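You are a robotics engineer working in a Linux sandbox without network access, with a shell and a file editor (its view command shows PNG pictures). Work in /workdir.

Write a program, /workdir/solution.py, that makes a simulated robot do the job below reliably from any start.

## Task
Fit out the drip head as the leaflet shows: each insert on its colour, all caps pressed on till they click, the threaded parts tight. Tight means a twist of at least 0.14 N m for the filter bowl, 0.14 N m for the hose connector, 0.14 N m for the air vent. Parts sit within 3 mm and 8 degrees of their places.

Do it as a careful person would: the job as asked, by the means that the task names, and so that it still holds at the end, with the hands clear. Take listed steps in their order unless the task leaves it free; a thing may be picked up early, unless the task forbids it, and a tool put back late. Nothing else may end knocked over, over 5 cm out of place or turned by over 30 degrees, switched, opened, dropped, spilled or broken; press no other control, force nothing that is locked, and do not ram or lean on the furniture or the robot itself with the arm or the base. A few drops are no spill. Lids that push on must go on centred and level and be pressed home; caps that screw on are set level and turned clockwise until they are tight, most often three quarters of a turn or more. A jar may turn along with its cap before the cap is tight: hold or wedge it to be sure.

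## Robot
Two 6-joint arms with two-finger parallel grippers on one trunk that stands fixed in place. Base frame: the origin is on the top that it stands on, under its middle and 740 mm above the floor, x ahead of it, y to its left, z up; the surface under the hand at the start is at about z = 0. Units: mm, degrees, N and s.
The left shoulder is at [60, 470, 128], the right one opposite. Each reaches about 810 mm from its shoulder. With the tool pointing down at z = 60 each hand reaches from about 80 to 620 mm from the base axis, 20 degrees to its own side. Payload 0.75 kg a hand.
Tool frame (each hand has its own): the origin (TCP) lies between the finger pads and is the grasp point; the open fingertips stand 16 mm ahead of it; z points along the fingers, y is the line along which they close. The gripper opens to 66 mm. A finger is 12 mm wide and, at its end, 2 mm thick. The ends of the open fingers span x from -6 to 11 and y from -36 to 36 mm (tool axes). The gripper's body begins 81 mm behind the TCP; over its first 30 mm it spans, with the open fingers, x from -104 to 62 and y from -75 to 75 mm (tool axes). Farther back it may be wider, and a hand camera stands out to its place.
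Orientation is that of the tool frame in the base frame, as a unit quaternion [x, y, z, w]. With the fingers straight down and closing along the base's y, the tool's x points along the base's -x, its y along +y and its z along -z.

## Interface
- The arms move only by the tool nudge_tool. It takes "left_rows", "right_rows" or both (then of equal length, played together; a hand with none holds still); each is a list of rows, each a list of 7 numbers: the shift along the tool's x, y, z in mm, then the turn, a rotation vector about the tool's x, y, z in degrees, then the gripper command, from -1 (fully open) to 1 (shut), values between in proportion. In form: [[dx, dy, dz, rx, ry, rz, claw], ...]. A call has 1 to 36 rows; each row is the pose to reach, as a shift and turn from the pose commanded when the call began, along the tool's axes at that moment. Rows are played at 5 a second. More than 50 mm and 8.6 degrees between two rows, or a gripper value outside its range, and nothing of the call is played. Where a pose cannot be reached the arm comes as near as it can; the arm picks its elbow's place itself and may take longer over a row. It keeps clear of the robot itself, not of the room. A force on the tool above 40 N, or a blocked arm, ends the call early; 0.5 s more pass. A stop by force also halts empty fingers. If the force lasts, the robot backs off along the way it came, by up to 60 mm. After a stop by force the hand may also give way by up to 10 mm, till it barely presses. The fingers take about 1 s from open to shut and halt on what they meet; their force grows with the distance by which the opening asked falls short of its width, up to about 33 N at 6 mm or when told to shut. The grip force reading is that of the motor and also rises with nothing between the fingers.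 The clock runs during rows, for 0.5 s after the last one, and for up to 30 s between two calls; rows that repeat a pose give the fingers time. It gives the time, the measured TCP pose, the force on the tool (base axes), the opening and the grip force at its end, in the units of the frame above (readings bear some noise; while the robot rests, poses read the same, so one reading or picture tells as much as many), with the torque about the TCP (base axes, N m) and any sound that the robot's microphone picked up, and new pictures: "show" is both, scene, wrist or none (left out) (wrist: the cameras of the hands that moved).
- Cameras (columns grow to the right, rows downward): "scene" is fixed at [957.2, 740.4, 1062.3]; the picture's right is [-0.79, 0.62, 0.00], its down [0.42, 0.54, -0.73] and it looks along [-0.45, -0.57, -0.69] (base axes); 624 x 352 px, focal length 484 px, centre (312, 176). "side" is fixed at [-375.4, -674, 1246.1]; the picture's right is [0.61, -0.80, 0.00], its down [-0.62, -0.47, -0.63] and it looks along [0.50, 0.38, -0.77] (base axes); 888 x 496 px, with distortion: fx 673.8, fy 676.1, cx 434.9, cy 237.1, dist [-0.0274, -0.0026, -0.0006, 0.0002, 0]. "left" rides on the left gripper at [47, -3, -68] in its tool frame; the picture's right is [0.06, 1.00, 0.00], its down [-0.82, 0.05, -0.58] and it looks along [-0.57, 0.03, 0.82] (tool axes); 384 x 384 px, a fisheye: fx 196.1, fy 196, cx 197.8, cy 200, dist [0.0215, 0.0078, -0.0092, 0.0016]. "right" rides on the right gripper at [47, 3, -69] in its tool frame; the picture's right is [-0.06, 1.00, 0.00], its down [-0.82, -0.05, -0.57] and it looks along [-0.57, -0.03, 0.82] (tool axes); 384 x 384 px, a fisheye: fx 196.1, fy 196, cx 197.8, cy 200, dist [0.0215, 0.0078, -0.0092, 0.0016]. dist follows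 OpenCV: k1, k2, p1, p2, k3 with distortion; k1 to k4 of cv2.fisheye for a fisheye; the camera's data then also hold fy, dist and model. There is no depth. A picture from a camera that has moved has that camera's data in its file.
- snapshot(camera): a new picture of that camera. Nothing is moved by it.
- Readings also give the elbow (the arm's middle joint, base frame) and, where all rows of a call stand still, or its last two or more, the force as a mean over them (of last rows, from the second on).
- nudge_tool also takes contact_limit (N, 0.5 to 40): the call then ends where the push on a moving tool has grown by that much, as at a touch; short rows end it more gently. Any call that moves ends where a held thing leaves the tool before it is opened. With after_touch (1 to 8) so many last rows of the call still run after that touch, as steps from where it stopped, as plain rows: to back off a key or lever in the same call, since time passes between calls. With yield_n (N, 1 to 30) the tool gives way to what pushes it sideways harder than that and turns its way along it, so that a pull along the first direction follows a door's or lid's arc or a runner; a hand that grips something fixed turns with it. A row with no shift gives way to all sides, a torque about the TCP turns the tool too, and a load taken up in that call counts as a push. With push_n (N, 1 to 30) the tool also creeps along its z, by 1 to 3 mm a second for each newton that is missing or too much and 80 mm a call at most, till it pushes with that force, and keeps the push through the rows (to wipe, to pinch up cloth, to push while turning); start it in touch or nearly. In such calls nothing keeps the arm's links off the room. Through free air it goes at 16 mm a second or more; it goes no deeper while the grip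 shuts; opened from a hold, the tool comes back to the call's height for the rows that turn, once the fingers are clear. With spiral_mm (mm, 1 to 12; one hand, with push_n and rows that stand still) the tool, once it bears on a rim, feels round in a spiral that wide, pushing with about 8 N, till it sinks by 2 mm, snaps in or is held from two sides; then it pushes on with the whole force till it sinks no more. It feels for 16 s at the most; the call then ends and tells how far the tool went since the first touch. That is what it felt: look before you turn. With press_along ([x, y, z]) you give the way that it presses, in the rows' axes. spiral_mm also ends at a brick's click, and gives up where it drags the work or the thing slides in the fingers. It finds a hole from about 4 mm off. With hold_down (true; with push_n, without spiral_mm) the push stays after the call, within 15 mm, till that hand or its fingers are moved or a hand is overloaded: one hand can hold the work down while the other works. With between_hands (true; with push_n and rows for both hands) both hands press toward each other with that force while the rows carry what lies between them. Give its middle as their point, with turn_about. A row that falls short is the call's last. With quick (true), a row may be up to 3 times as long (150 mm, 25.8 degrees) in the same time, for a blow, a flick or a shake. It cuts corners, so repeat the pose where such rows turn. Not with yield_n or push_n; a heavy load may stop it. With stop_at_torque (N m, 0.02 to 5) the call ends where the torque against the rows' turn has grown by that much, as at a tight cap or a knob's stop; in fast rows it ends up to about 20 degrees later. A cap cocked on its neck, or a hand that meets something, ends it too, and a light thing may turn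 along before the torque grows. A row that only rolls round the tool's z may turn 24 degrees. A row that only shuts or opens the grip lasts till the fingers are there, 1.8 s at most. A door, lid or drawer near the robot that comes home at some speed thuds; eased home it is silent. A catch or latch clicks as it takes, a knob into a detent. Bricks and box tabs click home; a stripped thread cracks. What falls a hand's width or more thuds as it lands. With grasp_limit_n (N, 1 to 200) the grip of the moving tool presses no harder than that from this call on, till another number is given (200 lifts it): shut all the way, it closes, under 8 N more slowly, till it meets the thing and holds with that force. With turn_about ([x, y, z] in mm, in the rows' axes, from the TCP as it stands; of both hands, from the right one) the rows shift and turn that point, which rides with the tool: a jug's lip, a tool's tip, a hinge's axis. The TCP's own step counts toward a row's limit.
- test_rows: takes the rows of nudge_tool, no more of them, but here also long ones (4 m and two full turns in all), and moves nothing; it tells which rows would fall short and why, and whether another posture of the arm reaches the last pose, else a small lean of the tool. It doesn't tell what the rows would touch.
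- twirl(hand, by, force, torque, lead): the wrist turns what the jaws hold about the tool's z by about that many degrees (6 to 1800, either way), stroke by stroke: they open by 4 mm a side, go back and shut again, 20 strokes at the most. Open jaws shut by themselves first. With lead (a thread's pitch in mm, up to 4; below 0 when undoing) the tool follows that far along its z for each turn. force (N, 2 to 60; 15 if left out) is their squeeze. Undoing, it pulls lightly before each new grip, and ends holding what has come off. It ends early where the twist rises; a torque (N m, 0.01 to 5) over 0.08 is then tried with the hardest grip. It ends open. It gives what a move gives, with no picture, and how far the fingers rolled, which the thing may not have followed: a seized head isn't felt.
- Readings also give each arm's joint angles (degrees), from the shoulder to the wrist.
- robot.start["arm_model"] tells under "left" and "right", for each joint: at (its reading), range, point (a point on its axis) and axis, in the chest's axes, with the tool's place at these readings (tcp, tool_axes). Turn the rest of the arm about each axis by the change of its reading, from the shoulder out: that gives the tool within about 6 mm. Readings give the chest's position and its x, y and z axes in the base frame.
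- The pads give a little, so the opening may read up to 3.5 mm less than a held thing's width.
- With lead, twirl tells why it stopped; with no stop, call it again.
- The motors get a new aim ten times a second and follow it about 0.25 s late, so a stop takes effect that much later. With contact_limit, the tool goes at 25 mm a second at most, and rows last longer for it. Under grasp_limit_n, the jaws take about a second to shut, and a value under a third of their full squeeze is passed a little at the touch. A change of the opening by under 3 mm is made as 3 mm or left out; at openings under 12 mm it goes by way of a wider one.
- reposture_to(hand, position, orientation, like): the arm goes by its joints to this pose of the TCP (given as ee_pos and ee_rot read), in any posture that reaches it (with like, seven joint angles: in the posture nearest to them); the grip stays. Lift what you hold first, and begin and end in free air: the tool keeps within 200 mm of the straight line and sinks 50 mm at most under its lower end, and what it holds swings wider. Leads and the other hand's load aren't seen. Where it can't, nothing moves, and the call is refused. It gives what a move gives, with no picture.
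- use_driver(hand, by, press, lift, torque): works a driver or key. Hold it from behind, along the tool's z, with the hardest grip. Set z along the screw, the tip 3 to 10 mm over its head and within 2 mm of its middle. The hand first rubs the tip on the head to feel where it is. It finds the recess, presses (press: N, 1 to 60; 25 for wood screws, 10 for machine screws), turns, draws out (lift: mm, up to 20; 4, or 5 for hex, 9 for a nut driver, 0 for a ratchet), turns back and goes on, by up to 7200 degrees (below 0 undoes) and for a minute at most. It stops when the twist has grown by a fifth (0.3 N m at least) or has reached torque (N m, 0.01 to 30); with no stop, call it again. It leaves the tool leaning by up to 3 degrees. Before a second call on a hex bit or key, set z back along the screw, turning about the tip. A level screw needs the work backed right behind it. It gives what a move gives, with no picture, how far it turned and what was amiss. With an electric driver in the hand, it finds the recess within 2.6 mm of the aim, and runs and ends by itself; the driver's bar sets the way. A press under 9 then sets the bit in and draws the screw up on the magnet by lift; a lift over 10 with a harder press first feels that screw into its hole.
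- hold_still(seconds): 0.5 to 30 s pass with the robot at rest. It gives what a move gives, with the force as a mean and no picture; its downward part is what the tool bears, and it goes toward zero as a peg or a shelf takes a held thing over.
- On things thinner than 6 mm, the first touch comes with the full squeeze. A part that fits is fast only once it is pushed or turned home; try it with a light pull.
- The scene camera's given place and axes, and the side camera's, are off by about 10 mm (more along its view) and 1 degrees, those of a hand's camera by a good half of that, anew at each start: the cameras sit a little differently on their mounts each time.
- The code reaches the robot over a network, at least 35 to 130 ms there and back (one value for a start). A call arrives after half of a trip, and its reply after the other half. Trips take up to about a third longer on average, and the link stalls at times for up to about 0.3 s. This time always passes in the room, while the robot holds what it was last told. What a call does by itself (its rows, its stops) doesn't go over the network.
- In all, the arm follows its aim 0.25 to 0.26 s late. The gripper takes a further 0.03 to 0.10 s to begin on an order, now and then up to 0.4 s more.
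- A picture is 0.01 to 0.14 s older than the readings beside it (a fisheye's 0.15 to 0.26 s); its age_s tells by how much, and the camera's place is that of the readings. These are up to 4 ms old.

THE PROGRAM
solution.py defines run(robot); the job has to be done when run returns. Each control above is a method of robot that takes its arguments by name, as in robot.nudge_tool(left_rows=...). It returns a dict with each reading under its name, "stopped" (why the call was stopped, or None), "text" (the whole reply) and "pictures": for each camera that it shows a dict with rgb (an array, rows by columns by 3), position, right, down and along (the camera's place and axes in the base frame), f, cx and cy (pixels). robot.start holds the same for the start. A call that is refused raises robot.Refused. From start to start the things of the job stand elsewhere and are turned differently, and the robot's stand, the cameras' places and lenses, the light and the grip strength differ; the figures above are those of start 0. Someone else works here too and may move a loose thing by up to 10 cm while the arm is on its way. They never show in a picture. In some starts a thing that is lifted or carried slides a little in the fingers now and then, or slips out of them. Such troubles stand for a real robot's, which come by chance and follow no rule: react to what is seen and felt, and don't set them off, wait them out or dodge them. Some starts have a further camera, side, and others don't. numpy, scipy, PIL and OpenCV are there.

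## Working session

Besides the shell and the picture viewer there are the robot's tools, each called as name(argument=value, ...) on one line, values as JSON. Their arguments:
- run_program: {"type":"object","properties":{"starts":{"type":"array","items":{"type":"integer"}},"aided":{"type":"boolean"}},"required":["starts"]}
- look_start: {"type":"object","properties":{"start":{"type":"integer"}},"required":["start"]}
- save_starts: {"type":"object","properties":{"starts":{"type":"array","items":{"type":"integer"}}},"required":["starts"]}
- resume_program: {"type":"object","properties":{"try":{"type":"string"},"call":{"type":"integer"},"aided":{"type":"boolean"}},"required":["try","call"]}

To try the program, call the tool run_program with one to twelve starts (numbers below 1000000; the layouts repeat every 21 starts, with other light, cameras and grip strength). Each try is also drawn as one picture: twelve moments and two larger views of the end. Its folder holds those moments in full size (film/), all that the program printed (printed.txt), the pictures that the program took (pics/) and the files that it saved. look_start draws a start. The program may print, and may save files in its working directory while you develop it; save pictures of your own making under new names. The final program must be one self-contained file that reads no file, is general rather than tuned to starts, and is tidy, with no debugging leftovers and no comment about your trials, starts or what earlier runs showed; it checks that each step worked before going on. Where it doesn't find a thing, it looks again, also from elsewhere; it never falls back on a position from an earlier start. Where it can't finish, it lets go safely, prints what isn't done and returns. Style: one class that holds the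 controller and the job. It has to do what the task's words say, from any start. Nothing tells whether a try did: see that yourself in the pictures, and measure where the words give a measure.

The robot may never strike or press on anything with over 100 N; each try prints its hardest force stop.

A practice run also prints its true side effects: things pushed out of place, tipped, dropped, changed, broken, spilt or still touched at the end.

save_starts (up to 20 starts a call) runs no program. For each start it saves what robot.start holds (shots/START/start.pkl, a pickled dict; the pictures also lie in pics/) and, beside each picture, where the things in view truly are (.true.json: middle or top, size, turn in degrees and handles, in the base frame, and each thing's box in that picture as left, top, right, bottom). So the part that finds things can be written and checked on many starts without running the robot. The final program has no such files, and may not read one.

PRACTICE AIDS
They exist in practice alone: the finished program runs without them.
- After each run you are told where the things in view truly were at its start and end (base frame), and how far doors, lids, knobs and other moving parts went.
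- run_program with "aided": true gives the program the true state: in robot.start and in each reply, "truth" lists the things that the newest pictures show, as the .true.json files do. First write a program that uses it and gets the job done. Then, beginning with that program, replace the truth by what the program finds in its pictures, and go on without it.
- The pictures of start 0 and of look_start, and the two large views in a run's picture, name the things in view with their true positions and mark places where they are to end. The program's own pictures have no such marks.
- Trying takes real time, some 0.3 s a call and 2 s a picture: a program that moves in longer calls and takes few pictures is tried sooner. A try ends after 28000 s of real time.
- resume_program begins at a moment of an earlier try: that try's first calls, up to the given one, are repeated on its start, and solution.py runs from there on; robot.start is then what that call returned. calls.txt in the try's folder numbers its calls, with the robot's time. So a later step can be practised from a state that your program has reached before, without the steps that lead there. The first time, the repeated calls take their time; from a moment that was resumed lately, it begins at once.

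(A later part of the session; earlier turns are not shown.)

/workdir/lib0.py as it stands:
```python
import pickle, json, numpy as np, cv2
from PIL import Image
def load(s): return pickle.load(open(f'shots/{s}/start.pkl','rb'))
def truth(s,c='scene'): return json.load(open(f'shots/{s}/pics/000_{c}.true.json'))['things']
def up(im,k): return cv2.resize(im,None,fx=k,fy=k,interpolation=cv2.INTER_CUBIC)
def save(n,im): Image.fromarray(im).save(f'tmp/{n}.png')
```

run_program(starts=[0], aided=true)

```text
start 0: the program ran to its end; ended at 107 s after 100 calls; force stops 0; side effects: none; picture: runs/003_start0/film.png
truly, at the start (base frame, mm): red flow insert middle [263.0, -17.0, 29.0], turned 163.0 degrees; blue flow insert middle [280.0, -430.0, 17.0], turned 118.0 degrees; yellow flow insert middle [126.0, -188.0, 17.0], turned -77.0 degrees; yellow flow insert middle [510.0, -130.0, 17.0], turned -77.0 degrees; red flow insert middle [428.0, -194.0, 17.0], turned 125.0 degrees; blue flow insert middle [459.0, -372.0, 17.0], turned -34.0 degrees; filter screen middle [235.0, 387.0, 28.0], turned 16.0 degrees; clear outlet cap middle [338.0, -340.0, 21.0], turned 124.0 degrees; clear outlet cap middle [119.0, -85.0, 21.0], turned 93.0 degrees; blanking cap middle [446.0, -297.0, 8.0], turned 53.0 degrees; clear outlet cap middle [546.0, -270.0, 21.0], turned -8.0 degrees; clear outlet cap middle [443.0, 3.0, 21.0], turned 8.0 degrees; clear outlet cap middle [569.0, -452.0, 21.0], turned 18.0 degrees; clear outlet cap middle [382.0, -236.0, 21.0], turned 175.0 degrees; blanking cap middle [475.0, -191.0, 8.0], turned 80.0 degrees; filter bowl middle [487.0, 173.0, 33.0], turned -133.0 degrees
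truly, at the end (base frame, mm): red flow insert middle [263.0, -17.0, 29.0], turned 163.0 degrees; blue flow insert middle [280.0, -430.0, 17.0], turned 118.0 degrees; yellow flow insert middle [126.0, -188.0, 17.0], turned -77.0 degrees; yellow flow insert middle [510.0, -130.0, 17.0], turned -77.0 degrees; red flow insert middle [428.0, -194.0, 17.0], turned 125.0 degrees; blue flow insert middle [459.0, -372.0, 17.0], turned -34.0 degrees; filter screen middle [235.0, 387.0, 28.0], turned 16.0 degrees; clear outlet cap middle [338.0, -340.0, 21.0], turned 124.0 degrees; clear outlet cap middle [119.0, -85.0, 21.0], turned 93.0 degrees; blanking cap middle [446.0, -297.0, 8.0], turned 53.0 degrees; clear outlet cap middle [546.0, -270.0, 21.0], turned -8.0 degrees; clear outlet cap middle [443.0, 3.0, 21.0], turned 8.0 degrees; clear outlet cap middle [569.0, -452.0, 21.0], turned 18.0 degrees; clear outlet cap middle [327.0, -224.0, 21.0], turned 163.0 degrees; blanking cap middle [475.0, -191.0, 8.0], turned 80.0 degrees; filter bowl middle [487.0, 173.0, 33.0], turned -133.0 degrees
 0.3 -7.4] [-0.92  0.11  0.  ] F [10.9, 16.8, 5.8] q [56.4, 31.7, 0.0, 59.1, -0.4, 90.0, 56.3] w 66.0 t 96.4
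step 2 -1 right pos [341.1 -49.8 147.6] err [ 1.1  0.2 -6.4] [-0.92  0.11  0.  ] F [10.6, 15.1, 5.6] q [56.4, 31.7, 0.0, 59.2, -0.4, 90.0, 56.3] w 66.0 t 97.1
step 2 -1 right pos [341.2 -49.9 146.4] err [ 1.2  0.1 -6.6] [-0.92  0.    0.  ] F [10.8, 16.3, 6.4] q [56.4, 31.7, 0.0, 59.3, -0.4, 89.7, 56.3] w 66.0 t 97.9
step 2 -1 right pos [341.3 -49.8 146.3] err [ 1.3  0.2 -5.7] [-0.8  0.   0. ] F [10.0, 15.7, 6.9] q [56.4, 31.7, 0.0, 59.4, -0.4, 89.6, 56.3] w 66.0 t 98.7
step 2 -1 right pos [341.2 -49.8 144.3] err [ 1.2  0.2 -6.7] [-0.92  0.    0.  ] F [10.6, 14.7, 6.1] q [56.4, 31.7, 0.0, 59.8, -0.4, 89.3, 56.3] w 66.0 t 99.4
step 2 -1 right pos [341.1 -49.9 144.2] err [ 1.1  0.1 -5.8] [-0.92  0.    0.  ] F [4.5, 5.8, 1.4] q [56.4, 31.7, 0.0, 59.8, -0.4, 89.2, 56.3] w 66.0 t 100.2
step 2 -1 right pos [341.2 -49.7 144.1] err [ 1.2  0.3 -4.9] [-0.8  0.   0. ] F [6.4, 10.5, 4.2] q [56.4, 31.7, 0.0, 59.8, -0.4, 89.2, 56.3] w 66.0 t 101.0
step 2 -1 right pos [340.9 -49.9 142.2] err [ 0.9  0.1 -5.8] [-0.92  0.    0.  ] F [9.9, 14.8, 6.2] q [56.4, 31.7, 0.0, 60.2, -0.4, 88.9, 56.3] w 66.0 t 101.7
step 2 -1 right pos [341.  -49.8 142. ] err [ 1.   0.2 -5. ] [-0.8  0.   0. ] F [6.7, 10.4, 4.7] q [56.4, 31.7, 0.0, 60.3, -0.4, 88.8, 56.3] w 66.0 t 102.5
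step 2 -1 right pos [341.1 -49.8 140. ] err [ 1.1  0.2 -6. ] [-0.8  0.   0. ] F [9.8, 16.3, 5.9] q [56.4, 31.7, 0.0, 60.6, -0.4, 88.4, 56.3] w 66.0 t 103.3
step 2 1 right pos [341.  -49.8 139.9] err [ 1.   0.2 -7.1] [-0.8  0.   0. ] F [6.3, 9.2, 2.7] q [56.4, 31.7, 0.0, 60.7, -0.4, 88.4, 56.3] w 66.0 t 104.0
step 2 1 right pos [340.6 -50.3 140. ] err [ 0.6 -0.3 -8. ] [-1.03  0.11  0.  ] F [-4.3, -8.2, -5.7] q [56.4, 31.7, 0.0, 60.7, -0.4, 88.5, 56.3] w 66.0 t 104.8
step 2 1 right pos [340.6 -50.2 140.1] err [ 0.6 -0.2 -8.9] [-0.92  0.11  0.  ] F [0.9, 0.9, -2.1] q [56.4, 31.7, 0.0, 60.7, -0.4, 88.5, 56.3] w 66.0 t 105.6
step 2 1 right pos [340.4 -50.6 140.4] err [ 0.4 -0.6 -9.6] [-1.03  0.23  0.  ] F [-3.5, -4.5, -5.4] q [56.4, 31.7, 0.0, 60.6, -0.4, 88.7, 56.3] w 66.0 t 106.3
real 58.35489845275879
dict_keys(['stopped', 'text', 'taken', 'truth', 'pictures']) taken
dict_keys(['stopped', 'text', 'right hand would fall short', 'truth', 'pictures']) right hand would fall short: row 2, 3 (row 2: the arm would meet the robot's body; short by 142.0 mm and 0.0 degrees; no clear posture reaches the last pose from here)
```

```bash
cd /workdir; ls runs/003_start0 runs/003_start0/* | head -30; cut -c1-220 runs/003_start0/printed.txt | head -85; head -5 runs/003_start0/calls.txt | cut -c1-200
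```

```text
runs/003_start0/calls.txt
runs/003_start0/film.png
runs/003_start0/log.pkl
runs/003_start0/printed.txt
runs/003_start0/solution.py

runs/003_start0:
calls.txt
film
film.png
log.pkl
pics
printed.txt
solution.py

runs/003_start0/film:
00_0s.png
01_11s.png
02_17s.png
03_29s.png
04_42s.png
05_54s.png
06_59s.png
07_70s.png
08_81s.png
09_92s.png
10_97s.png
11_107s.png

runs/003_start0/pics:
/workdir/runs/003_start0 ['.link', 'solution.py', 'printed.txt', 'pics'] True 3.13.15 (main, Aug  5 2026, 12:25:43) [GCC 15.3.0] 2
['Refused', 'start']
 left pos [328.8   0.1 203.7] err [-1.2  0.1  3.7] [-0.46 -0.23 -0.23] F [-3.5, 3.6, 1.2] q [60.2, 51.0, 0.0, 12.7, 0.1, 115.8, 60.0] w 66.0 t 1.4
clock: 1.4
left_ee_pos: [328.8, 0.1, 203.7]
left_ee_rot: [0.002, 1.0, -0.004, 0.002]
left_force: [-3.5, 3.6, 1.2]
left_mean force: [-4.95, 7.9, -1.46]
left_moment: [-0.42, -0.15, -0.03]
left_gripper_width: 66.0
left_grasp_force: 0.0
left_joint angles: [60.2, 51.0, 0.0, 12.7, 0.1, 115.8, 60.0]
left_elbow: [194.0, 235.1, 270.0]
right_ee_pos: [415.1, -321.8, 239.1]
right_ee_rot: [0.001, 1.0, -0.003, -0.005]
right_force: [-1.5, 0.2, -1.1]
right_mean force: [-1.85, -0.67, -1.03]
right_moment: [-0.07, -0.02, 0.01]
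right_gripper_width: 66.0
right_grasp_force: 0.0
right_joint angles: [22.7, 5.5, 0.0, 81.1, -0.1, 94.2, 22.7]
right_elbow: [141.1, -436.3, 421.0]
left joints allow a turn about the tool's z of: [230.0, -110.0]
chest position: [-0.1, -0.0, 128.0]
chest axes: [[1.0, 0.0, 0.0], [0.0, 1.0, 0.0], [0.0, 0.0, 1.0]]
 left pos [339.6 -27.2 139. ] err [-0.4  2.8  9. ] [-0.69 -0.34 -0.23] F [-0.3, 0.3, 4.7] q [60.6, 56.8, 0.0, 14.4, 0.0, 107.9, 60.4] w 66.0 t 3.0
 left pos [338.3 -24.9  79. ] err [ -1.7   5.1 -21. ] [ 2.18  1.26 -0.23] F [5.9, -10.5, -4.6] q [60.6, 53.9, 0.0, 31.9, 0.0, 96.8, 60.4] w 66.0 t 4.1
 left pos [348.   89.2  98.5] err [ -2.   -0.8 -11.5] [1.15 0.8  0.11] F [13.6, -18.9, 0.4] q [52.9, 27.2, 0.0, 76.1, 0.0, 78.1, 53.0] w 66.0 t 6.1
 left pos [348.2 149.   91.8] err [-1.8 -1.  -8.2] [0.69 0.92 0.11] F [12.5, -15.2, -1.4] q [48.0, 18.8, 0.0, 90.9, 0.2, 71.4, 48.0] w 66.0 t 7.7
 left pos [330.  150.2 159. ] err [  0.    0.2 -11. ] [0.8  0.92 0.11] F [2.3, -0.5, -8.4] q [49.7, 13.2, 0.0, 86.0, 0.2, 82.1, 49.7] w 66.0 t 9.3
 left pos [214.2 151.8  85.8] err [-0.8  1.8 -4.2] [0.69 0.23 0.11] F [8.3, -14.6, -0.3] q [64.2, 5.5, 0.0, 111.2, -0.1, 63.9, 64.3] w 66.0 t 11.2
 left pos [212.5 214.4  86.2] err [-2.5 -0.6 -3.8] [0.46 0.11 0.11] F [6.8, -13.2, -0.1] q [59.2, -4.3, 0.0, 123.3, -0.1, 61.4, 59.3] w 66.0 t 12.8
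 left pos [237.8 200.6 145.9] err [-2.2  0.6 -4.1] [0.23 0.   0.11] F [-2.6, 1.3, -7.8] q [56.6, -4.5, 0.0, 111.2, -0.1, 73.5, 56.7] w 66.0 t 14.4
 left pos [249.2 384.5 108.6] err [-0.8 -2.5 -1.4] [-0.57  0.46 -0.  ] F [11.4, -6.4, 2.7] q [23.5, -23.9, 0.0, 137.1, 0.8, 67.0, 23.2] w 66.0 t 16.8
 left pos [298.9 302.  202.3] err [-1.1  2.   2.3] [-1.15 -0.34  0.11] F [-8.8, 7.7, -7.4] q [34.6, -13.0, 0.0, 109.1, 0.8, 83.0, 34.6] w 66.0 t 18.7
 left pos [428.5 104.5 234.4] err [-1.5  4.5  4.4] [-0.58  0.04 -0.01] F [-12.1, 17.4, -8.7] q [52.0, 20.9, 0.0, 63.7, -19.4, 79.6, 53.0] w 66.0 t 21.5
 left pos [448.4 100.2 175.7] err [-1.6  0.2  5.7] [-0.91 -0.17 -0.12] F [-12.8, 12.4, -3.6] q [47.5, 29.0, 0.0, 59.7, -10.7, 80.5, 48.2] w 66.0 t 23.1
 left pos [449.   25.  179.3] err [ -1.  105.    9.3] [-1.23 -0.4  -0.28] F [-5.9, 8.4, 0.7] q [52.6, 52.3, 0.0, 16.8, -11.5, 100.2, 49.4] w 66.0 t 24.4
 left pos [399.7  99.9 186.9] err [ -0.3  99.9 -13.1] [0.34 0.8  0.11] F [16.6, -19.4, 4.1] q [47.3, 31.4, 0.0, 52.2, 0.4, 97.3, 47.4] w 66.0 t 26.2
 left pos [332.4 404.6 245.7] err [  2.4 104.6  -4.3] [-1.03  0.46  0.11] F [13.2, -4.5, 3.4] q [12.7, -14.8, 0.0, 102.5, 1.1, 92.6, 12.8] w 66.0 t 29.4
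 right pos [ 400.9 -300.3  152. ] err [ 0.9 -0.3  2. ] [ 0.   -0.11 -0.11] F [8.7, 3.7, 4.3] q [26.5, 5.6, 0.0, 97.7, 0.0, 76.7, 26.6] w 66.0 t 31.1
 right pos [ 385.1 -236.4   96.7] err [ 3.1 -0.4  6.7] [ 0.46 -0.69 -0.23] F [2.8, 0.7, 6.3] q [35.7, 11.8, 0.0, 100.4, -0.1, 67.0, 35.9] w 66.0 t 32.7
 right pos [ 427.8 -195.7   81.1] err [-0.2 -1.7  1.1] [ 0.   -0.34 -0.11] F [-14.8, -11.4, -2.5] q [36.8, 23.6, 0.0, 85.6, -0.1, 70.6, 36.9] w 66.0 t 34.3
 right pos [ 445.7 -295.2   51.4] err [-0.3  1.8 -8.6] [-0.57  1.03 -0.23] F [16.8, 8.0, -2.1] q [24.4, 20.5, 0.0, 96.6, -0.1, 64.1, 24.6] w 66.0 t 36.1
 right pos [ 457.3 -370.3   52.7] err [-1.7  1.7 -7.3] [-0.23  1.15 -0.11] F [17.6, 5.1, -2.4] q [14.1, 18.0, 0.0, 100.3, 0.1, 62.8, 14.1] w 66.0 t 37.6
 right pos [ 399.3 -299.2  140.1] err [-0.7  0.8 -9.9] [-0.57  1.38 -0.11] F [0.2, -0.6, -10.7] q [26.7, 7.0, 0.0, 98.2, 0.1, 76.3, 26.7] w 66.0 t 39.6
 right pos [ 340.1 -101.   150.8] err [ 0.1 -1.   0.8] [-0.23 -0.34 -0.11] F [-12.0, -17.4, -6.5] q [53.0, 21.4, 0.0, 75.3, -0.4, 83.2, 53.1] w 66.0 t 42.0
 right pos [ 340.2 -100.8  151. ] err [ 0.2 -0.8  1. ] [-0.24 -0.27 -0.25] F [-10.0, -14.6, -4.7] q [53.0, 21.6, 0.0, 75.0, -0.4, 83.6, -6.7] w 66.0 t 44.8
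 right pos [ 340.3 -100.6  151. ] err [ 0.3 -0.6  1. ] [-0.33 -0.24  0.01] F [-2.3, -2.0, 0.4] q [53.0, 21.6, 0.0, 74.9, -0.4, 83.6, 93.0] w 66.0 t 48.8
 right pos [341.  -52.4 150.4] err [ 1.  -2.4  0.4] [-0.23 -0.34 -0.34] F [-13.2, -20.4, -7.6] q [56.2, 30.5, 0.0, 60.8, -0.4, 88.8, 56.5] w 66.0 t 50.9
real 80.12371468544006
step 0 1 right pos [341.3 -52.  150.3] err [ 0.3 -2.   0.3] [-0.23 -0.34 -0.34] F [-13.0, -21.4, -8.3] q [56.3, 30.6, 0.0, 60.5, -0.4, 88.9, 56.5] w 66.0 t 51.7
step 0 1 right pos [341.4 -51.4 151. ] err [-0.6 -1.4  1. ] [-0.23 -0.34 -0.23] F [-13.7, -20.3, -7.1] q [56.3, 30.7, 0.0, 60.2, -0.4, 89.1, 56.4] w 66.0 t 52.5
step 0 1 right pos [341.5 -51.3 151.1] err [-1.5 -1.3  1.1] [-0.23 -0.34 -0.23] F [-12.3, -19.8, -6.9] q [56.3, 30.7, 0.0, 60.1, -0.4, 89.1, 56.4] w 66.0 t 53.2
step 0 1 right pos [341.7 -51.  150.8] err [-2.3 -1.   0.8] [-0.23 -0.34 -0.11] F [-13.8, -20.2, -6.7] q [56.2, 30.8, 0.0, 60.0, -0.4, 89.2, 56.3] w 66.0 t 54.0
step 0 1 right pos [343.2 -50.3 150.4] err [-1.8 -0.3  0.4] [-0.23 -0.34  0.  ] F [-13.9, -21.2, -7.2] q [56.2, 31.2, 0.0, 59.5, -0.4, 89.3, 56.1] w 66.0 t 54.8
step 0 1 right pos [344.1 -50.7 150.2] err [-1.9 -0.7  0.2] [-0.34 -0.34  0.  ] F [-14.5, -20.4, -7.8] q [56.0, 31.3, 0.0, 59.4, -0.4, 89.4, 56.0] w 66.0 t 55.5
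step 0 1 right pos [345.3 -50.9 151. ] err [-1.7 -0.9  1. ] [-0.23 -0.34  0.  ] F [-14.5, -20.5, -8.5] q [55.9, 31.4, 0.0, 59.1, -0.4, 89.5, 55.9] w 66.0 t 56.3
step 0 1 right pos [346.9 -50.  150.8] err [-1.1  0.   0.8] [-0.23 -0.34  0.  ] F [-14.1, -21.3, -7.7] q [55.8, 31.8, 0.0, 58.3, -0.4, 89.8, 55.8] w 66.0 t 57.1
step 0 -1 right pos [347.1 -49.8 150.9] err [0.1 0.2 0.9] [-0.23 -0.34  0.  ] F [-7.8, -10.9, -1.9] q [55.8, 31.9, 0.0, 58.2, -0.4, 89.9, 55.8] w 66.0 t 57.9
step 0 -1 right pos [347.1 -49.8 150.8] err [1.1 0.2 0.8] [-0.23 -0.34 -0.11] F [1.4, 1.1, 2.6] q [55.8, 31.9, 0.0, 58.2, -0.4, 89.9, 55.8] w 66.0 t 58.6
step 0 -1 right pos [347.1 -49.8 150.6] err [2.1 0.2 0.6] [-0.23 -0.34  0.  ] F [5.8, 6.7, 6.0] q [55.8, 31.9, 0.0, 58.2, -0.4, 89.9, 55.8] w 66.0 t 59.4
step 0 -1 right pos [346.7 -50.3 147.7] err [ 2.7 -0.3 -2.3] [-0.46 -0.23  0.  ] F [8.5, 12.4, 6.0] q [55.8, 31.9, 0.0, 58.8, -0.4, 89.5, 55.8] w 66.0 t 60.2
step 0 -1 right pos [344.8 -50.3 145.1] err [ 1.8 -0.3 -4.9] [-0.69 -0.11  0.11] F [9.5, 12.9, 5.7] q [56.0, 31.9, 0.0, 59.2, -0.4, 89.4, 55.9] w 66.0 t 60.9
step 0 -1 right pos [344.6 -50.4 144.9] err [ 2.6 -0.4 -5.1] [-0.69 -0.11  0.11] F [10.0, 12.2, 4.9] q [56.0, 31.9, 0.0, 59.3, -0.4, 89.4, 55.9] w 66.0 t 61.7
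step 0 -1 right pos [343.3 -50.4 143.6] err [ 2.3 -0.4 -6.4] [-0.92  0.11  0.11] F [10.6, 15.4, 6.0] q [56.1, 31.9, 0.0, 59.6, -0.4, 89.3, 56.0] w 66.0 t 62.5
step 0 -1 right pos [341.3 -50.3 141.3] err [ 1.3 -0.3 -8.7] [-1.15  0.23  0.11] F [12.6, 16.7, 5.4] q [56.3, 31.9, 0.0, 60.0, -0.4, 89.1, 56.2] w 66.0 t 63.2
step 0 -1 right pos [340.6 -49.7 140.6] err [ 1.6  0.3 -9.4] [-1.15  0.23  0.11] F [12.6, 17.4, 5.6] q [56.4, 31.9, 0.0, 60.2, -0.4, 89.0, 56.3] w 66.0 t 64.0
step 0 -1 right pos [340.5 -49.8 140.5] err [ 2.5  0.2 -9.5] [-1.15  0.23  0.11] F [11.9, 16.4, 4.4] q [56.5, 31.9, 0.0, 60.2, -0.4, 89.0, 56.3] w 66.0 t 64.8
step 0 -1 right pos [339.1 -50.  139. ] err [  2.1   0.  -11. ] [-1.26  0.34  0.11] F [13.6, 19.6, 4.4] q [56.6, 31.9, 0.0, 60.5, -0.4, 88.9, 56.5] w 66.0 t 65.5
step 0 -1 right pos [338.4 -49.5 138.9] err [  2.4   0.5 -11.1] [-1.26  0.34  0.  ] F [11.8, 16.8, 3.4] q [56.7, 31.9, 0.0, 60.6, -0.4, 88.9, 56.6] w 66.0 t 66.3
step 0 1 right pos [338.3 -49.6 138.9] err [  1.3   0.4 -11.1] [-1.26  0.34  0.11] F [11.6, 16.5, 3.6] q [56.7, 31.8, 0.0, 60.6, -0.4, 88.8, 56.6] w 66.0 t 67.1
step 0 1 right pos [338.3 -49.6 139. ] err [  0.3   0.4 -11. ] [-1.26  0.34  0.11] F [-3.1, -4.6, -5.0] q [56.7, 31.8, 0.0, 60.6, -0.4, 88.8, 56.6] w 66.0 t 67.9
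step 0 1 right pos [338.3 -49.6 139.3] err [ -0.7   0.4 -10.7] [-1.26  0.34  0.11] F [-3.0, -5.0, -5.5] q [56.7, 31.8, 0.0, 60.6, -0.4, 88.8, 56.6] w 66.0 t 68.7
step 0 1 right pos [339.  -50.  140.7] err [-1.   0.  -9.3] [-1.15  0.23  0.  ] F [-8.4, -11.5, -8.0] q [56.6, 31.8, 0.0, 60.3, -0.4, 89.0, 56.6] w 66.0 t 69.4
step 1 1 right pos [339.3 -49.5 142.2] err [-0.7 -0.5 -7.8] [-1.15  0.23  0.  ] F [-8.7, -13.2, -7.8] q [56.6, 31.8, 0.0, 60.0, -0.4, 89.2, 56.6] w 66.0 t 70.2
step 1 1 right pos [339.6 -49.1 143.2] err [-0.4 -1.1 -6.8] [-1.03  0.11  0.  ] F [-8.7, -13.7, -7.7] q [56.6, 31.8, 0.0, 59.9, -0.4, 89.3, 56.6] w 66.0 t 71.0
step 1 1 right pos [339.9 -48.5 144.7] err [-0.1 -1.5 -5.3] [-0.8  0.   0. ] F [-10.0, -15.1, -7.5] q [56.6, 31.8, 0.0, 59.6, -0.4, 89.3, 56.6] w 66.0 t 71.8
step 1 1 right pos [340.6 -47.3 147.3] err [ 0.6 -1.3 -2.7] [-0.57 -0.11  0.  ] F [-11.2, -17.8, -7.6] q [56.6, 31.8, 0.0, 59.1, -0.4, 89.6, 56.6] w 66.0 t 72.5
step 1 1 right pos [340.6 -46.6 149.3] err [ 0.6 -1.6 -0.7] [-0.46 -0.34  0.  ] F [-13.4, -19.9, -8.1] q [56.6, 31.8, 0.0, 58.7, -0.4, 89.7, 56.6] w 66.0 t 73.3
step 1 1 right pos [340.5 -45.7 150.5] err [ 0.5 -1.7  0.5] [-0.23 -0.34  0.  ] F [-12.1, -22.1, -8.1] q [56.7, 31.8, 0.0, 58.4, -0.4, 89.8, 56.6] w 66.0 t 74.1
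step 1 1 right pos [340.6 -45.5 150.6] err [ 0.6 -2.5  0.6] [-0.23 -0.34  0.  ] F [-13.5, -20.1, -7.3] q [56.7, 31.8, 0.0, 58.4, -0.4, 89.8, 56.6] w 66.0 t 74.8
step 1 1 right pos [339.8 -43.9 151.6] err [-0.2 -1.9  1.6] [-0.23 -0.34  0.  ] F [-11.6, -20.3, -6.3] q [56.9, 32.1, 0.0, 57.8, -0.4, 90.1, 56.8] w 66.0 t 75.6
step 1 -1 right pos [339.8 -43.8 151.6] err [-0.2 -0.8  1.6] [-0.23 -0.34  0.  ] F [-0.7, -1.4, 1.9] q [56.9, 32.1, 0.0, 57.8, -0.4, 90.1, 56.8] w 66.0 t 76.4
step 1 -1 right pos [339.7 -43.8 151.5] err [-0.3  0.2  1.5] [-0.23 -0.34  0.  ] F [-1.0, -1.4, 2.3] q [56.9, 32.1, 0.0, 57.8, -0.4, 90.1, 56.8] w 66.0 t 77.2
1 1.4 s nudge_tool
2 3.0 s nudge_tool
3 4.1 s nudge_tool
4 6.1 s nudge_tool
5 7.7 s nudge_tool
```

```bash
cd /workdir; ls runs/003_start0/pics | head -4; python3 -c "
from lib0 import *
L=pickle.load(open('runs/003_start0/log.pkl','rb'))
print(L[14][2]['text'][:300]); print({k:v for k,v in L[14][2].items() if k not in ('pictures','text','truth')}.keys())
print([ (k,v) for k,v in L[14][2].items() if 'short' in k or 'stop' in k])
print(L[3][2]['truth'][:2], set(t['name'] for l in L if 'truth' in l[2] for t in l[2]['truth']))
ims=[list(l[2]['pictures'].values())[0]['rgb'] for l in L[1:27]]
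print([list(l[2]['pictures']) for l in L[1:4]])
a=[up(ims[i],1.4) for i in (1,2,3,4,6,7)]
save('a',np.vstack([np.hstack(a[:3]),np.hstack(a[3:])]))
a=[up(ims[i],1.4) for i in (9,17,18,19,20,23)]
save('b',np.vstack([np.hstack(a[:3]),np.hstack(a[3:])]))
save('c',np.hstack([up(ims[i][::-1,::-1][0:260,60:320].copy(),3.4) for i in (11,12)]))
"
```

```text
000_left.json
000_left.png
000_right.json
000_right.png
clock: 24.4
left_ee_pos: [449.0, 25.0, 179.3]
left_ee_rot: [0.001, 0.991, -0.011, 0.134]
left_force: [-5.9, 8.4, 0.7]
left_moment: [-0.4, -0.2, -0.11]
left_gripper_width: 66.0
left_grasp_force: 0.1
left_joint angles: [52.6, 52.3, 0.0, 16.8, -11.5, 100.2, 49.4]
left_elbow: [226.0, 251.9, 264.0]
left 
dict_keys(['stopped', 'clock', 'left_ee_pos', 'left_ee_rot', 'left_force', 'left_moment', 'left_gripper_width', 'left_grasp_force', 'left_joint angles', 'left_elbow', 'left hand out of reach, approached as far as the arm can', 'right_ee_pos', 'right_ee_rot', 'right_force', 'right_moment', 'right_gripper_width', 'right_grasp_force', 'right_joint angles', 'right_elbow', "left joints allow a turn about the tool's z of", 'chest position', 'chest axes'])
[('stopped', None)]
[{'name': 'red flow insert', 'centre': [263.0, -17.0, 29.0], 'size': [12.0, 12.0, 34.0], 'yaw': 163.0, 'tilt': 0, 'foot_top_z': [12.0, 46.0]}, {'name': 'blue flow insert', 'centre': [280.0, -430.0, 17.0], 'size': [12.0, 12.0, 34.0], 'yaw': 118.0, 'tilt': 0, 'foot_top_z': [0.0, 34.0]}] {'filter bowl', 'blanking cap', 'yellow flow insert', 'blue flow insert', 'filter screen', 'red flow insert', 'clear outlet cap'}
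[['left'], ['left'], ['left']]
```

View /workdir/tmp/a.png

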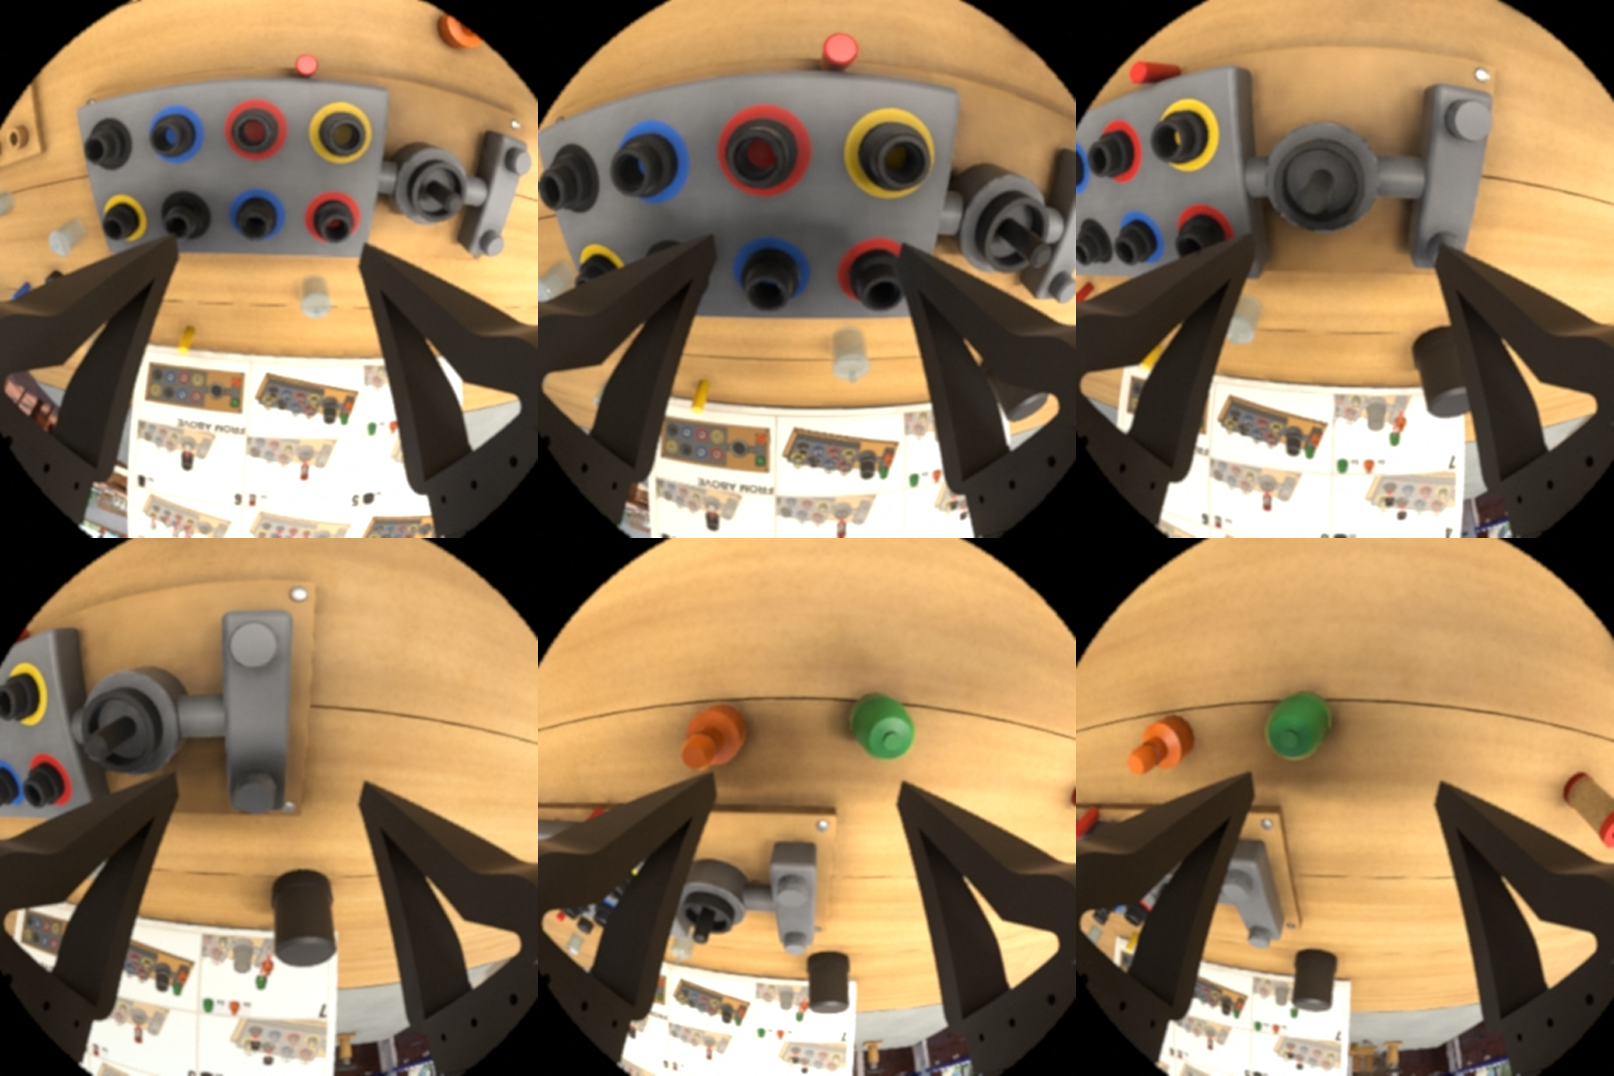

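View /workdir/tmp/b.png

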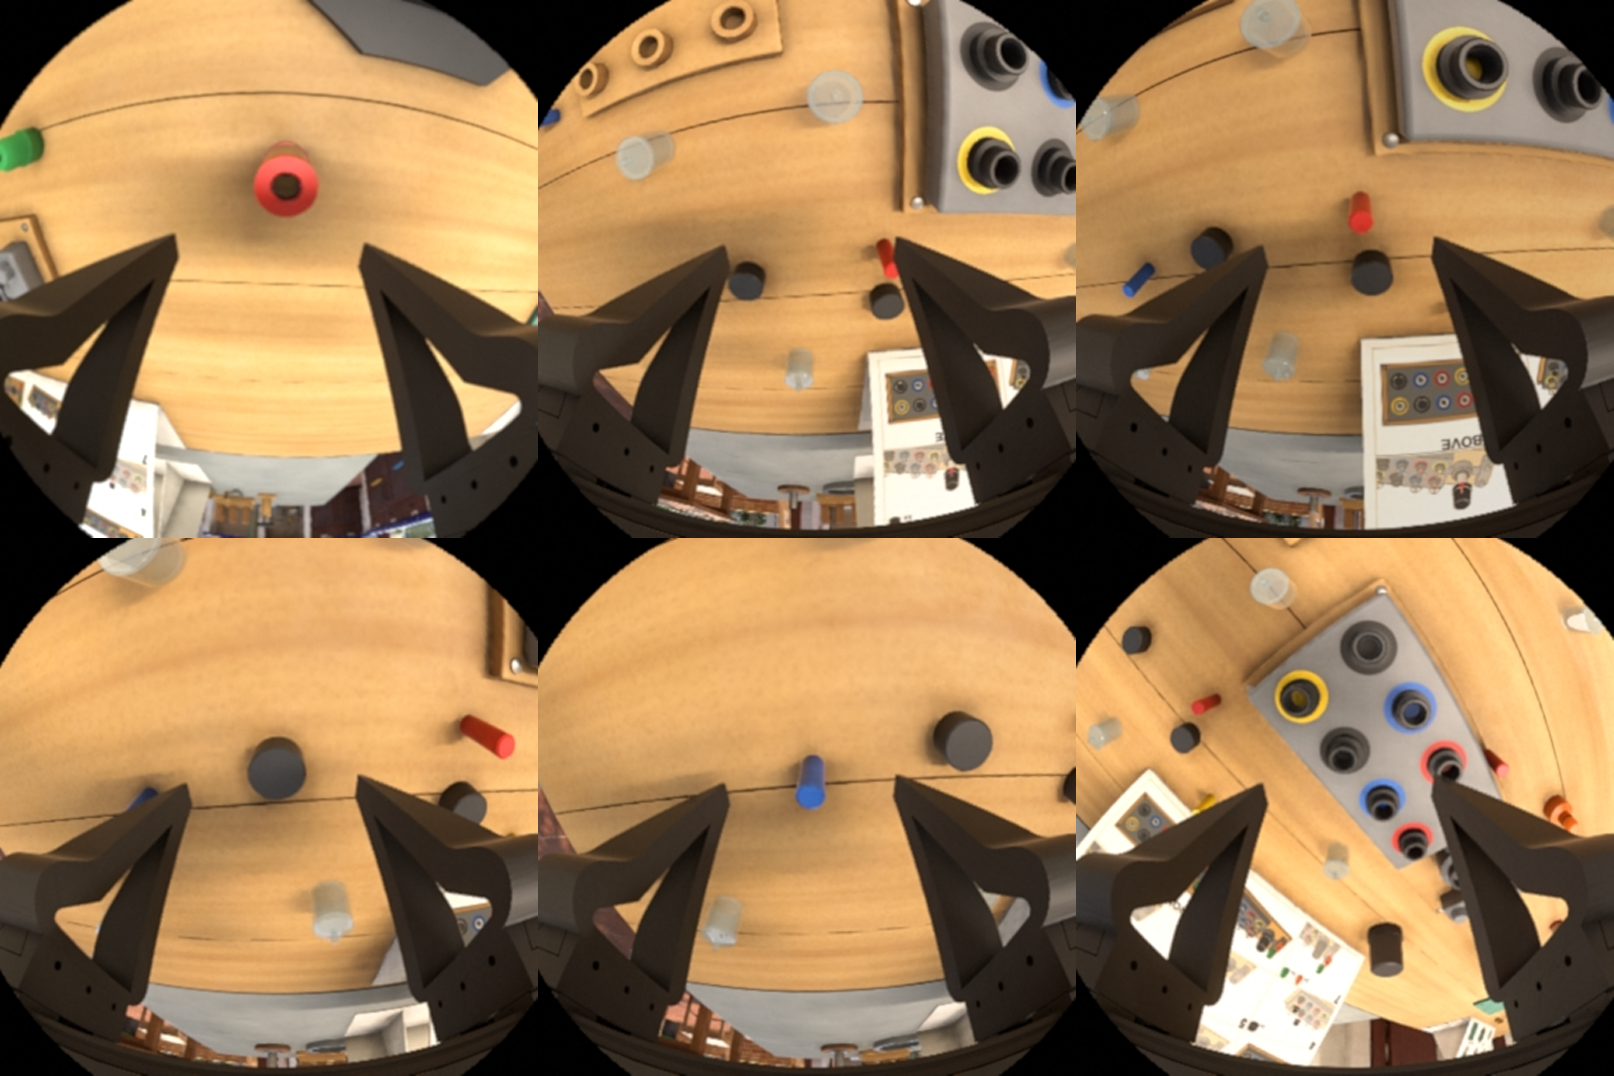

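View /workdir/tmp/c.png

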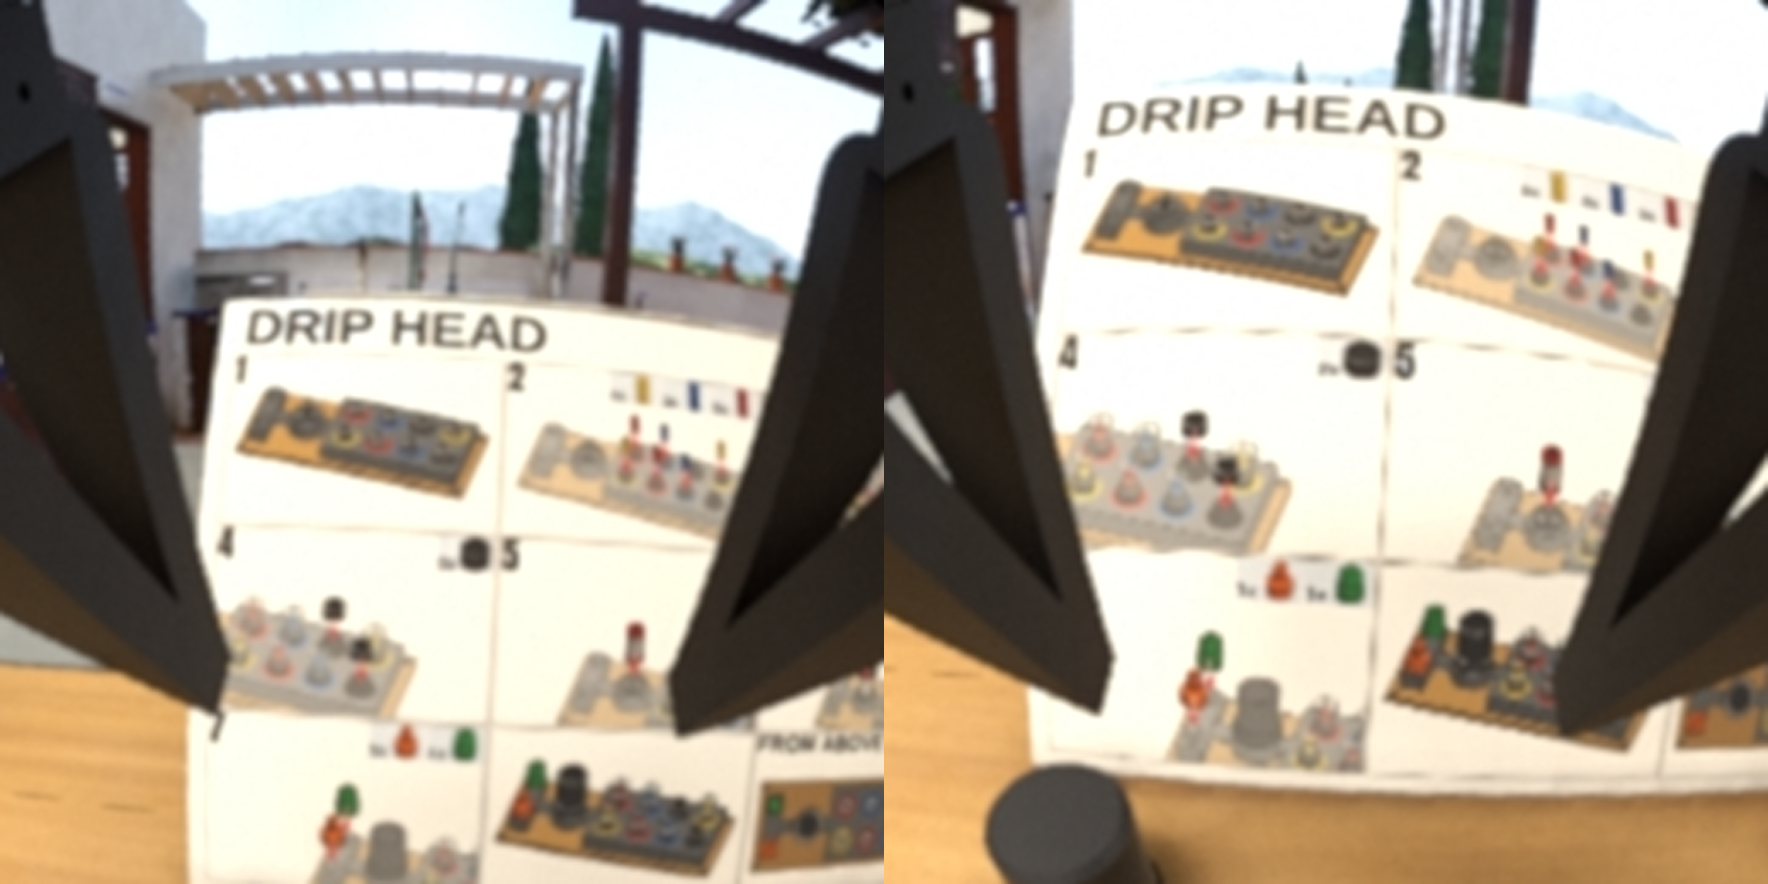

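```bash
cd /workdir
cat > kin.py <<'E'
import numpy as np
from scipy.spatial.transform import Rotation as Rot
def fk_model(m, q, chest):
    R=np.eye(3); t=np.zeros(3); axes=[]; pts=[]
    for i in range(7):
        a=np.array(m['axis'][i]); p=np.array(m['point'][i])
        axes.append(R@a); pts.append(R@p+t+chest)
        if not a.any(): continue
        Ri=Rot.from_rotvec(a/np.linalg.norm(a)*np.radians(q[i]-m['at'][i])).as_matrix()
        t=t+R@(p-Ri@p); R=R@Ri
    return R@np.array(m['tcp'])+t+chest, R@np.array(m['tool_axes']).T, np.array(axes), np.array(pts)
E
python3 -c "
from lib0 import *
from kin import *
np.set_printoptions(precision=2,suppress=True,linewidth=200)
L=pickle.load(open('runs/003_start0/log.pkl','rb'))
M=L[0][2]['arm_model']
for i,l in enumerate(L[1:27:3]):
    r=l[2]; h='left' if 'left_rows' in l[1] else 'right'
    p,R,_,_=fk_model(M[h],r[h+'_joint angles'],np.array([0,0,128.]))
    Rm=Rot.from_quat(r[h+'_ee_rot']).as_matrix(); pm=np.array(r[h+'_ee_pos'])
    c=r['pictures'][h]
    print(h,p-pm,Rot.from_matrix(R@Rm.T).as_rotvec(degrees=True),'cam',Rm.T@(c['position']-pm),Rot.from_matrix(Rm.T@np.array([c['right'],c['down'],c['along']]).T).as_euler('xyz',degrees=True))
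for h in ('left','right'):
    print(fk_model(M[h],[0]*7,np.array([0,0,128.])))
for s in list(range(10))+[21,42]:
  r=load(s); o=[]
  for h in ('left','right'):
    Rm=Rot.from_quat(r[h+'_ee_rot']).as_matrix(); pm=np.array(r[h+'_ee_pos']); c=r['pictures'][h]
    o+=[Rm.T@(c['position']-pm),Rot.from_matrix(Rm.T@np.array([c['right'],c['down'],c['along']]).T).as_euler('ZYX',degrees=True)]
  print(s,*o,c['f'],c['cx'],c['cy'],c['dist'][0],r['arm_model']['right']['point'][0])
"
```

```text
left [ 0.02 -0.07  0.11] [-0.02  0.01  0.03] cam [ 47.71  -3.15 -69.77] [-35.08  -0.04  86.53]
left [-0.12  0.19  0.48] [-0.03 -0.01  0.03] cam [ 47.59  -3.01 -69.72] [-35.02  -0.09  86.57]
left [ 0.18 -0.31  0.62] [-0.11 -0.1  -0.02] cam [ 47.89  -3.07 -69.75] [-35.06  -0.06  86.58]
left [ 0.48  0.2  -0.12] [-0.03 -0.03  0.06] cam [ 47.26  -2.8  -69.4 ] [-35.04  -0.07  86.57]
left [-0.09  0.17 -0.05] [ 0.1  -0.02 -0.01] cam [ 47.47  -3.11 -69.82] [-35.08   0.    86.63]
left [-0.43  0.12 -0.09] [ 0.02  0.03 -0.02] cam [ 47.76  -2.96 -69.58] [-35.05  -0.    86.58]
right [-0.26  0.23 -0.4 ] [0.04 0.08 0.  ] cam [ 46.7    3.21 -68.38] [-34.97   0.01  93.48]
right [0.03 0.25 0.11] [-0.02 -0.03  0.05] cam [ 47.16   3.72 -68.13] [-35.08  -0.05  93.44]
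right [-0.14 -0.08  0.34] [-0.02 -0.05 -0.01] cam [ 47.64   3.25 -68.34] [-35.16  -0.07  93.4 ]
(array([119.4 , 469.95, 927.78]), array([[ 1.,  0., -0.],
       [-0.,  1.,  0.],
       [ 0., -0.,  1.]]), array([[ 0.,  0., -1.],
       [ 0.,  1.,  0.],
       [ 0.,  0.,  0.],
       [ 0.,  1.,  0.],
       [ 0., -0., -1.],
       [ 0.,  1.,  0.],
       [ 0., -0., -1.]]), array([[ 60.  , 470.  ,  80.  ],
       [ 60.  , 470.  , 128.  ],
       [ 60.  , 470.  , 128.  ],
       [119.45, 470.05, 428.05],
       [119.47, 469.99, 628.03],
       [119.49, 470.04, 728.07],
       [119.52, 470.02, 832.77]]))
(array([ 119.54, -469.95,  927.71]), array([[ 1., -0., -0.],
       [ 0.,  1.,  0.],
       [ 0., -0.,  1.]]), array([[ 0.,  0.,  1.],
       [-0.,  1.,  0.],
       [ 0.,  0.,  0.],
       [-0.,  1., -0.],
       [-0.,  0.,  1.],
       [ 0.,  1.,  0.],
       [ 0.,  0.,  1.]]), array([[  60.  , -470.  ,   80.  ],
       [  60.  , -470.  ,  128.  ],
       [  60.  , -470.  ,  128.  ],
       [ 119.57, -470.04,  428.04],
       [ 119.53, -470.  ,  628.  ],
       [ 119.62, -470.04,  728.  ],
       [ 119.62, -470.02,  832.7 ]]))
0 [ 48.01  -3.   -69.75] [ 86.55  -0.02 -35.14] [ 46.89   3.7  -68.36] [ 93.38  -0.03 -35.03] 196.1 197.8 200.0 0.0215 [60.0, -470.0, -48.0]
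1 [ 47.92  -2.9  -70.35] [ 86.64   0.09 -35.  ] [ 46.58   3.86 -68.05] [ 93.44  -0.03 -35.02] 196.1 197.8 200.0 0.0215 [60.0, -470.0, -48.0]
2 [ 47.16  -2.33 -69.82] [ 86.57   0.02 -35.14] [ 46.3    2.68 -68.24] [ 93.48  -0.06 -34.95] 196.1 197.8 200.0 0.0215 [60.0, -470.0, -48.0]
3 [ 46.46  -3.18 -70.05] [ 86.71  -0.05 -35.14] [ 47.6    2.68 -68.13] [ 93.48   0.08 -35.04] 196.1 197.8 200.0 0.0215 [60.0, -470.0, -48.0]
4 [ 46.17  -2.47 -69.84] [ 86.53  -0.02 -35.05] [ 47.41   2.13 -68.33] [ 93.32   0.06 -34.99] 196.1 197.8 200.0 0.0215 [60.0, -470.0, -48.0]
5 [ 46.86  -2.06 -70.13] [ 86.41  -0.03 -35.22] [ 46.34   2.16 -68.04] [ 93.29  -0.   -35.21] 196.1 197.8 200.0 0.0215 [60.0, -470.0, -48.0]
6 [ 47.18  -3.44 -69.64] [ 86.65  -0.07 -35.17] [ 47.6    3.24 -68.14] [ 93.56  -0.05 -35.16] 196.1 197.8 200.0 0.0215 [60.0, -470.0, -48.0]
7 [ 46.45  -3.05 -69.74] [ 86.57   0.09 -35.23] [ 48.54   2.46 -67.52] [ 93.49   0.06 -35.28] 196.1 197.8 200.0 0.0215 [60.0, -470.0, -48.0]
8 [ 47.72  -3.26 -70.06] [ 86.64   0.13 -35.03] [ 47.3    3.88 -68.14] [ 93.46   0.02 -35.09] 196.1 197.8 200.0 0.0215 [60.0, -470.0, -48.0]
9 [ 46.2   -3.3  -70.14] [ 86.64  -0.07 -35.03] [ 48.     2.39 -68.03] [ 93.5    0.05 -35.12] 196.1 197.8 200.0 0.0215 [60.0, -470.0, -48.0]
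21 [ 47.62  -3.59 -70.46] [ 86.55  -0.02 -35.1 ] [ 47.88   3.49 -68.05] [ 93.43  -0.   -35.02] 196.1 197.8 200.0 0.0215 [60.0, -470.0, -48.0]
42 [ 46.05  -2.73 -70.24] [ 86.47   0.02 -35.13] [ 46.95   1.59 -68.14] [ 93.38   0.01 -35.06] 196.1 197.8 200.0 0.0215 [60.0, -470.0, -48.0]
```

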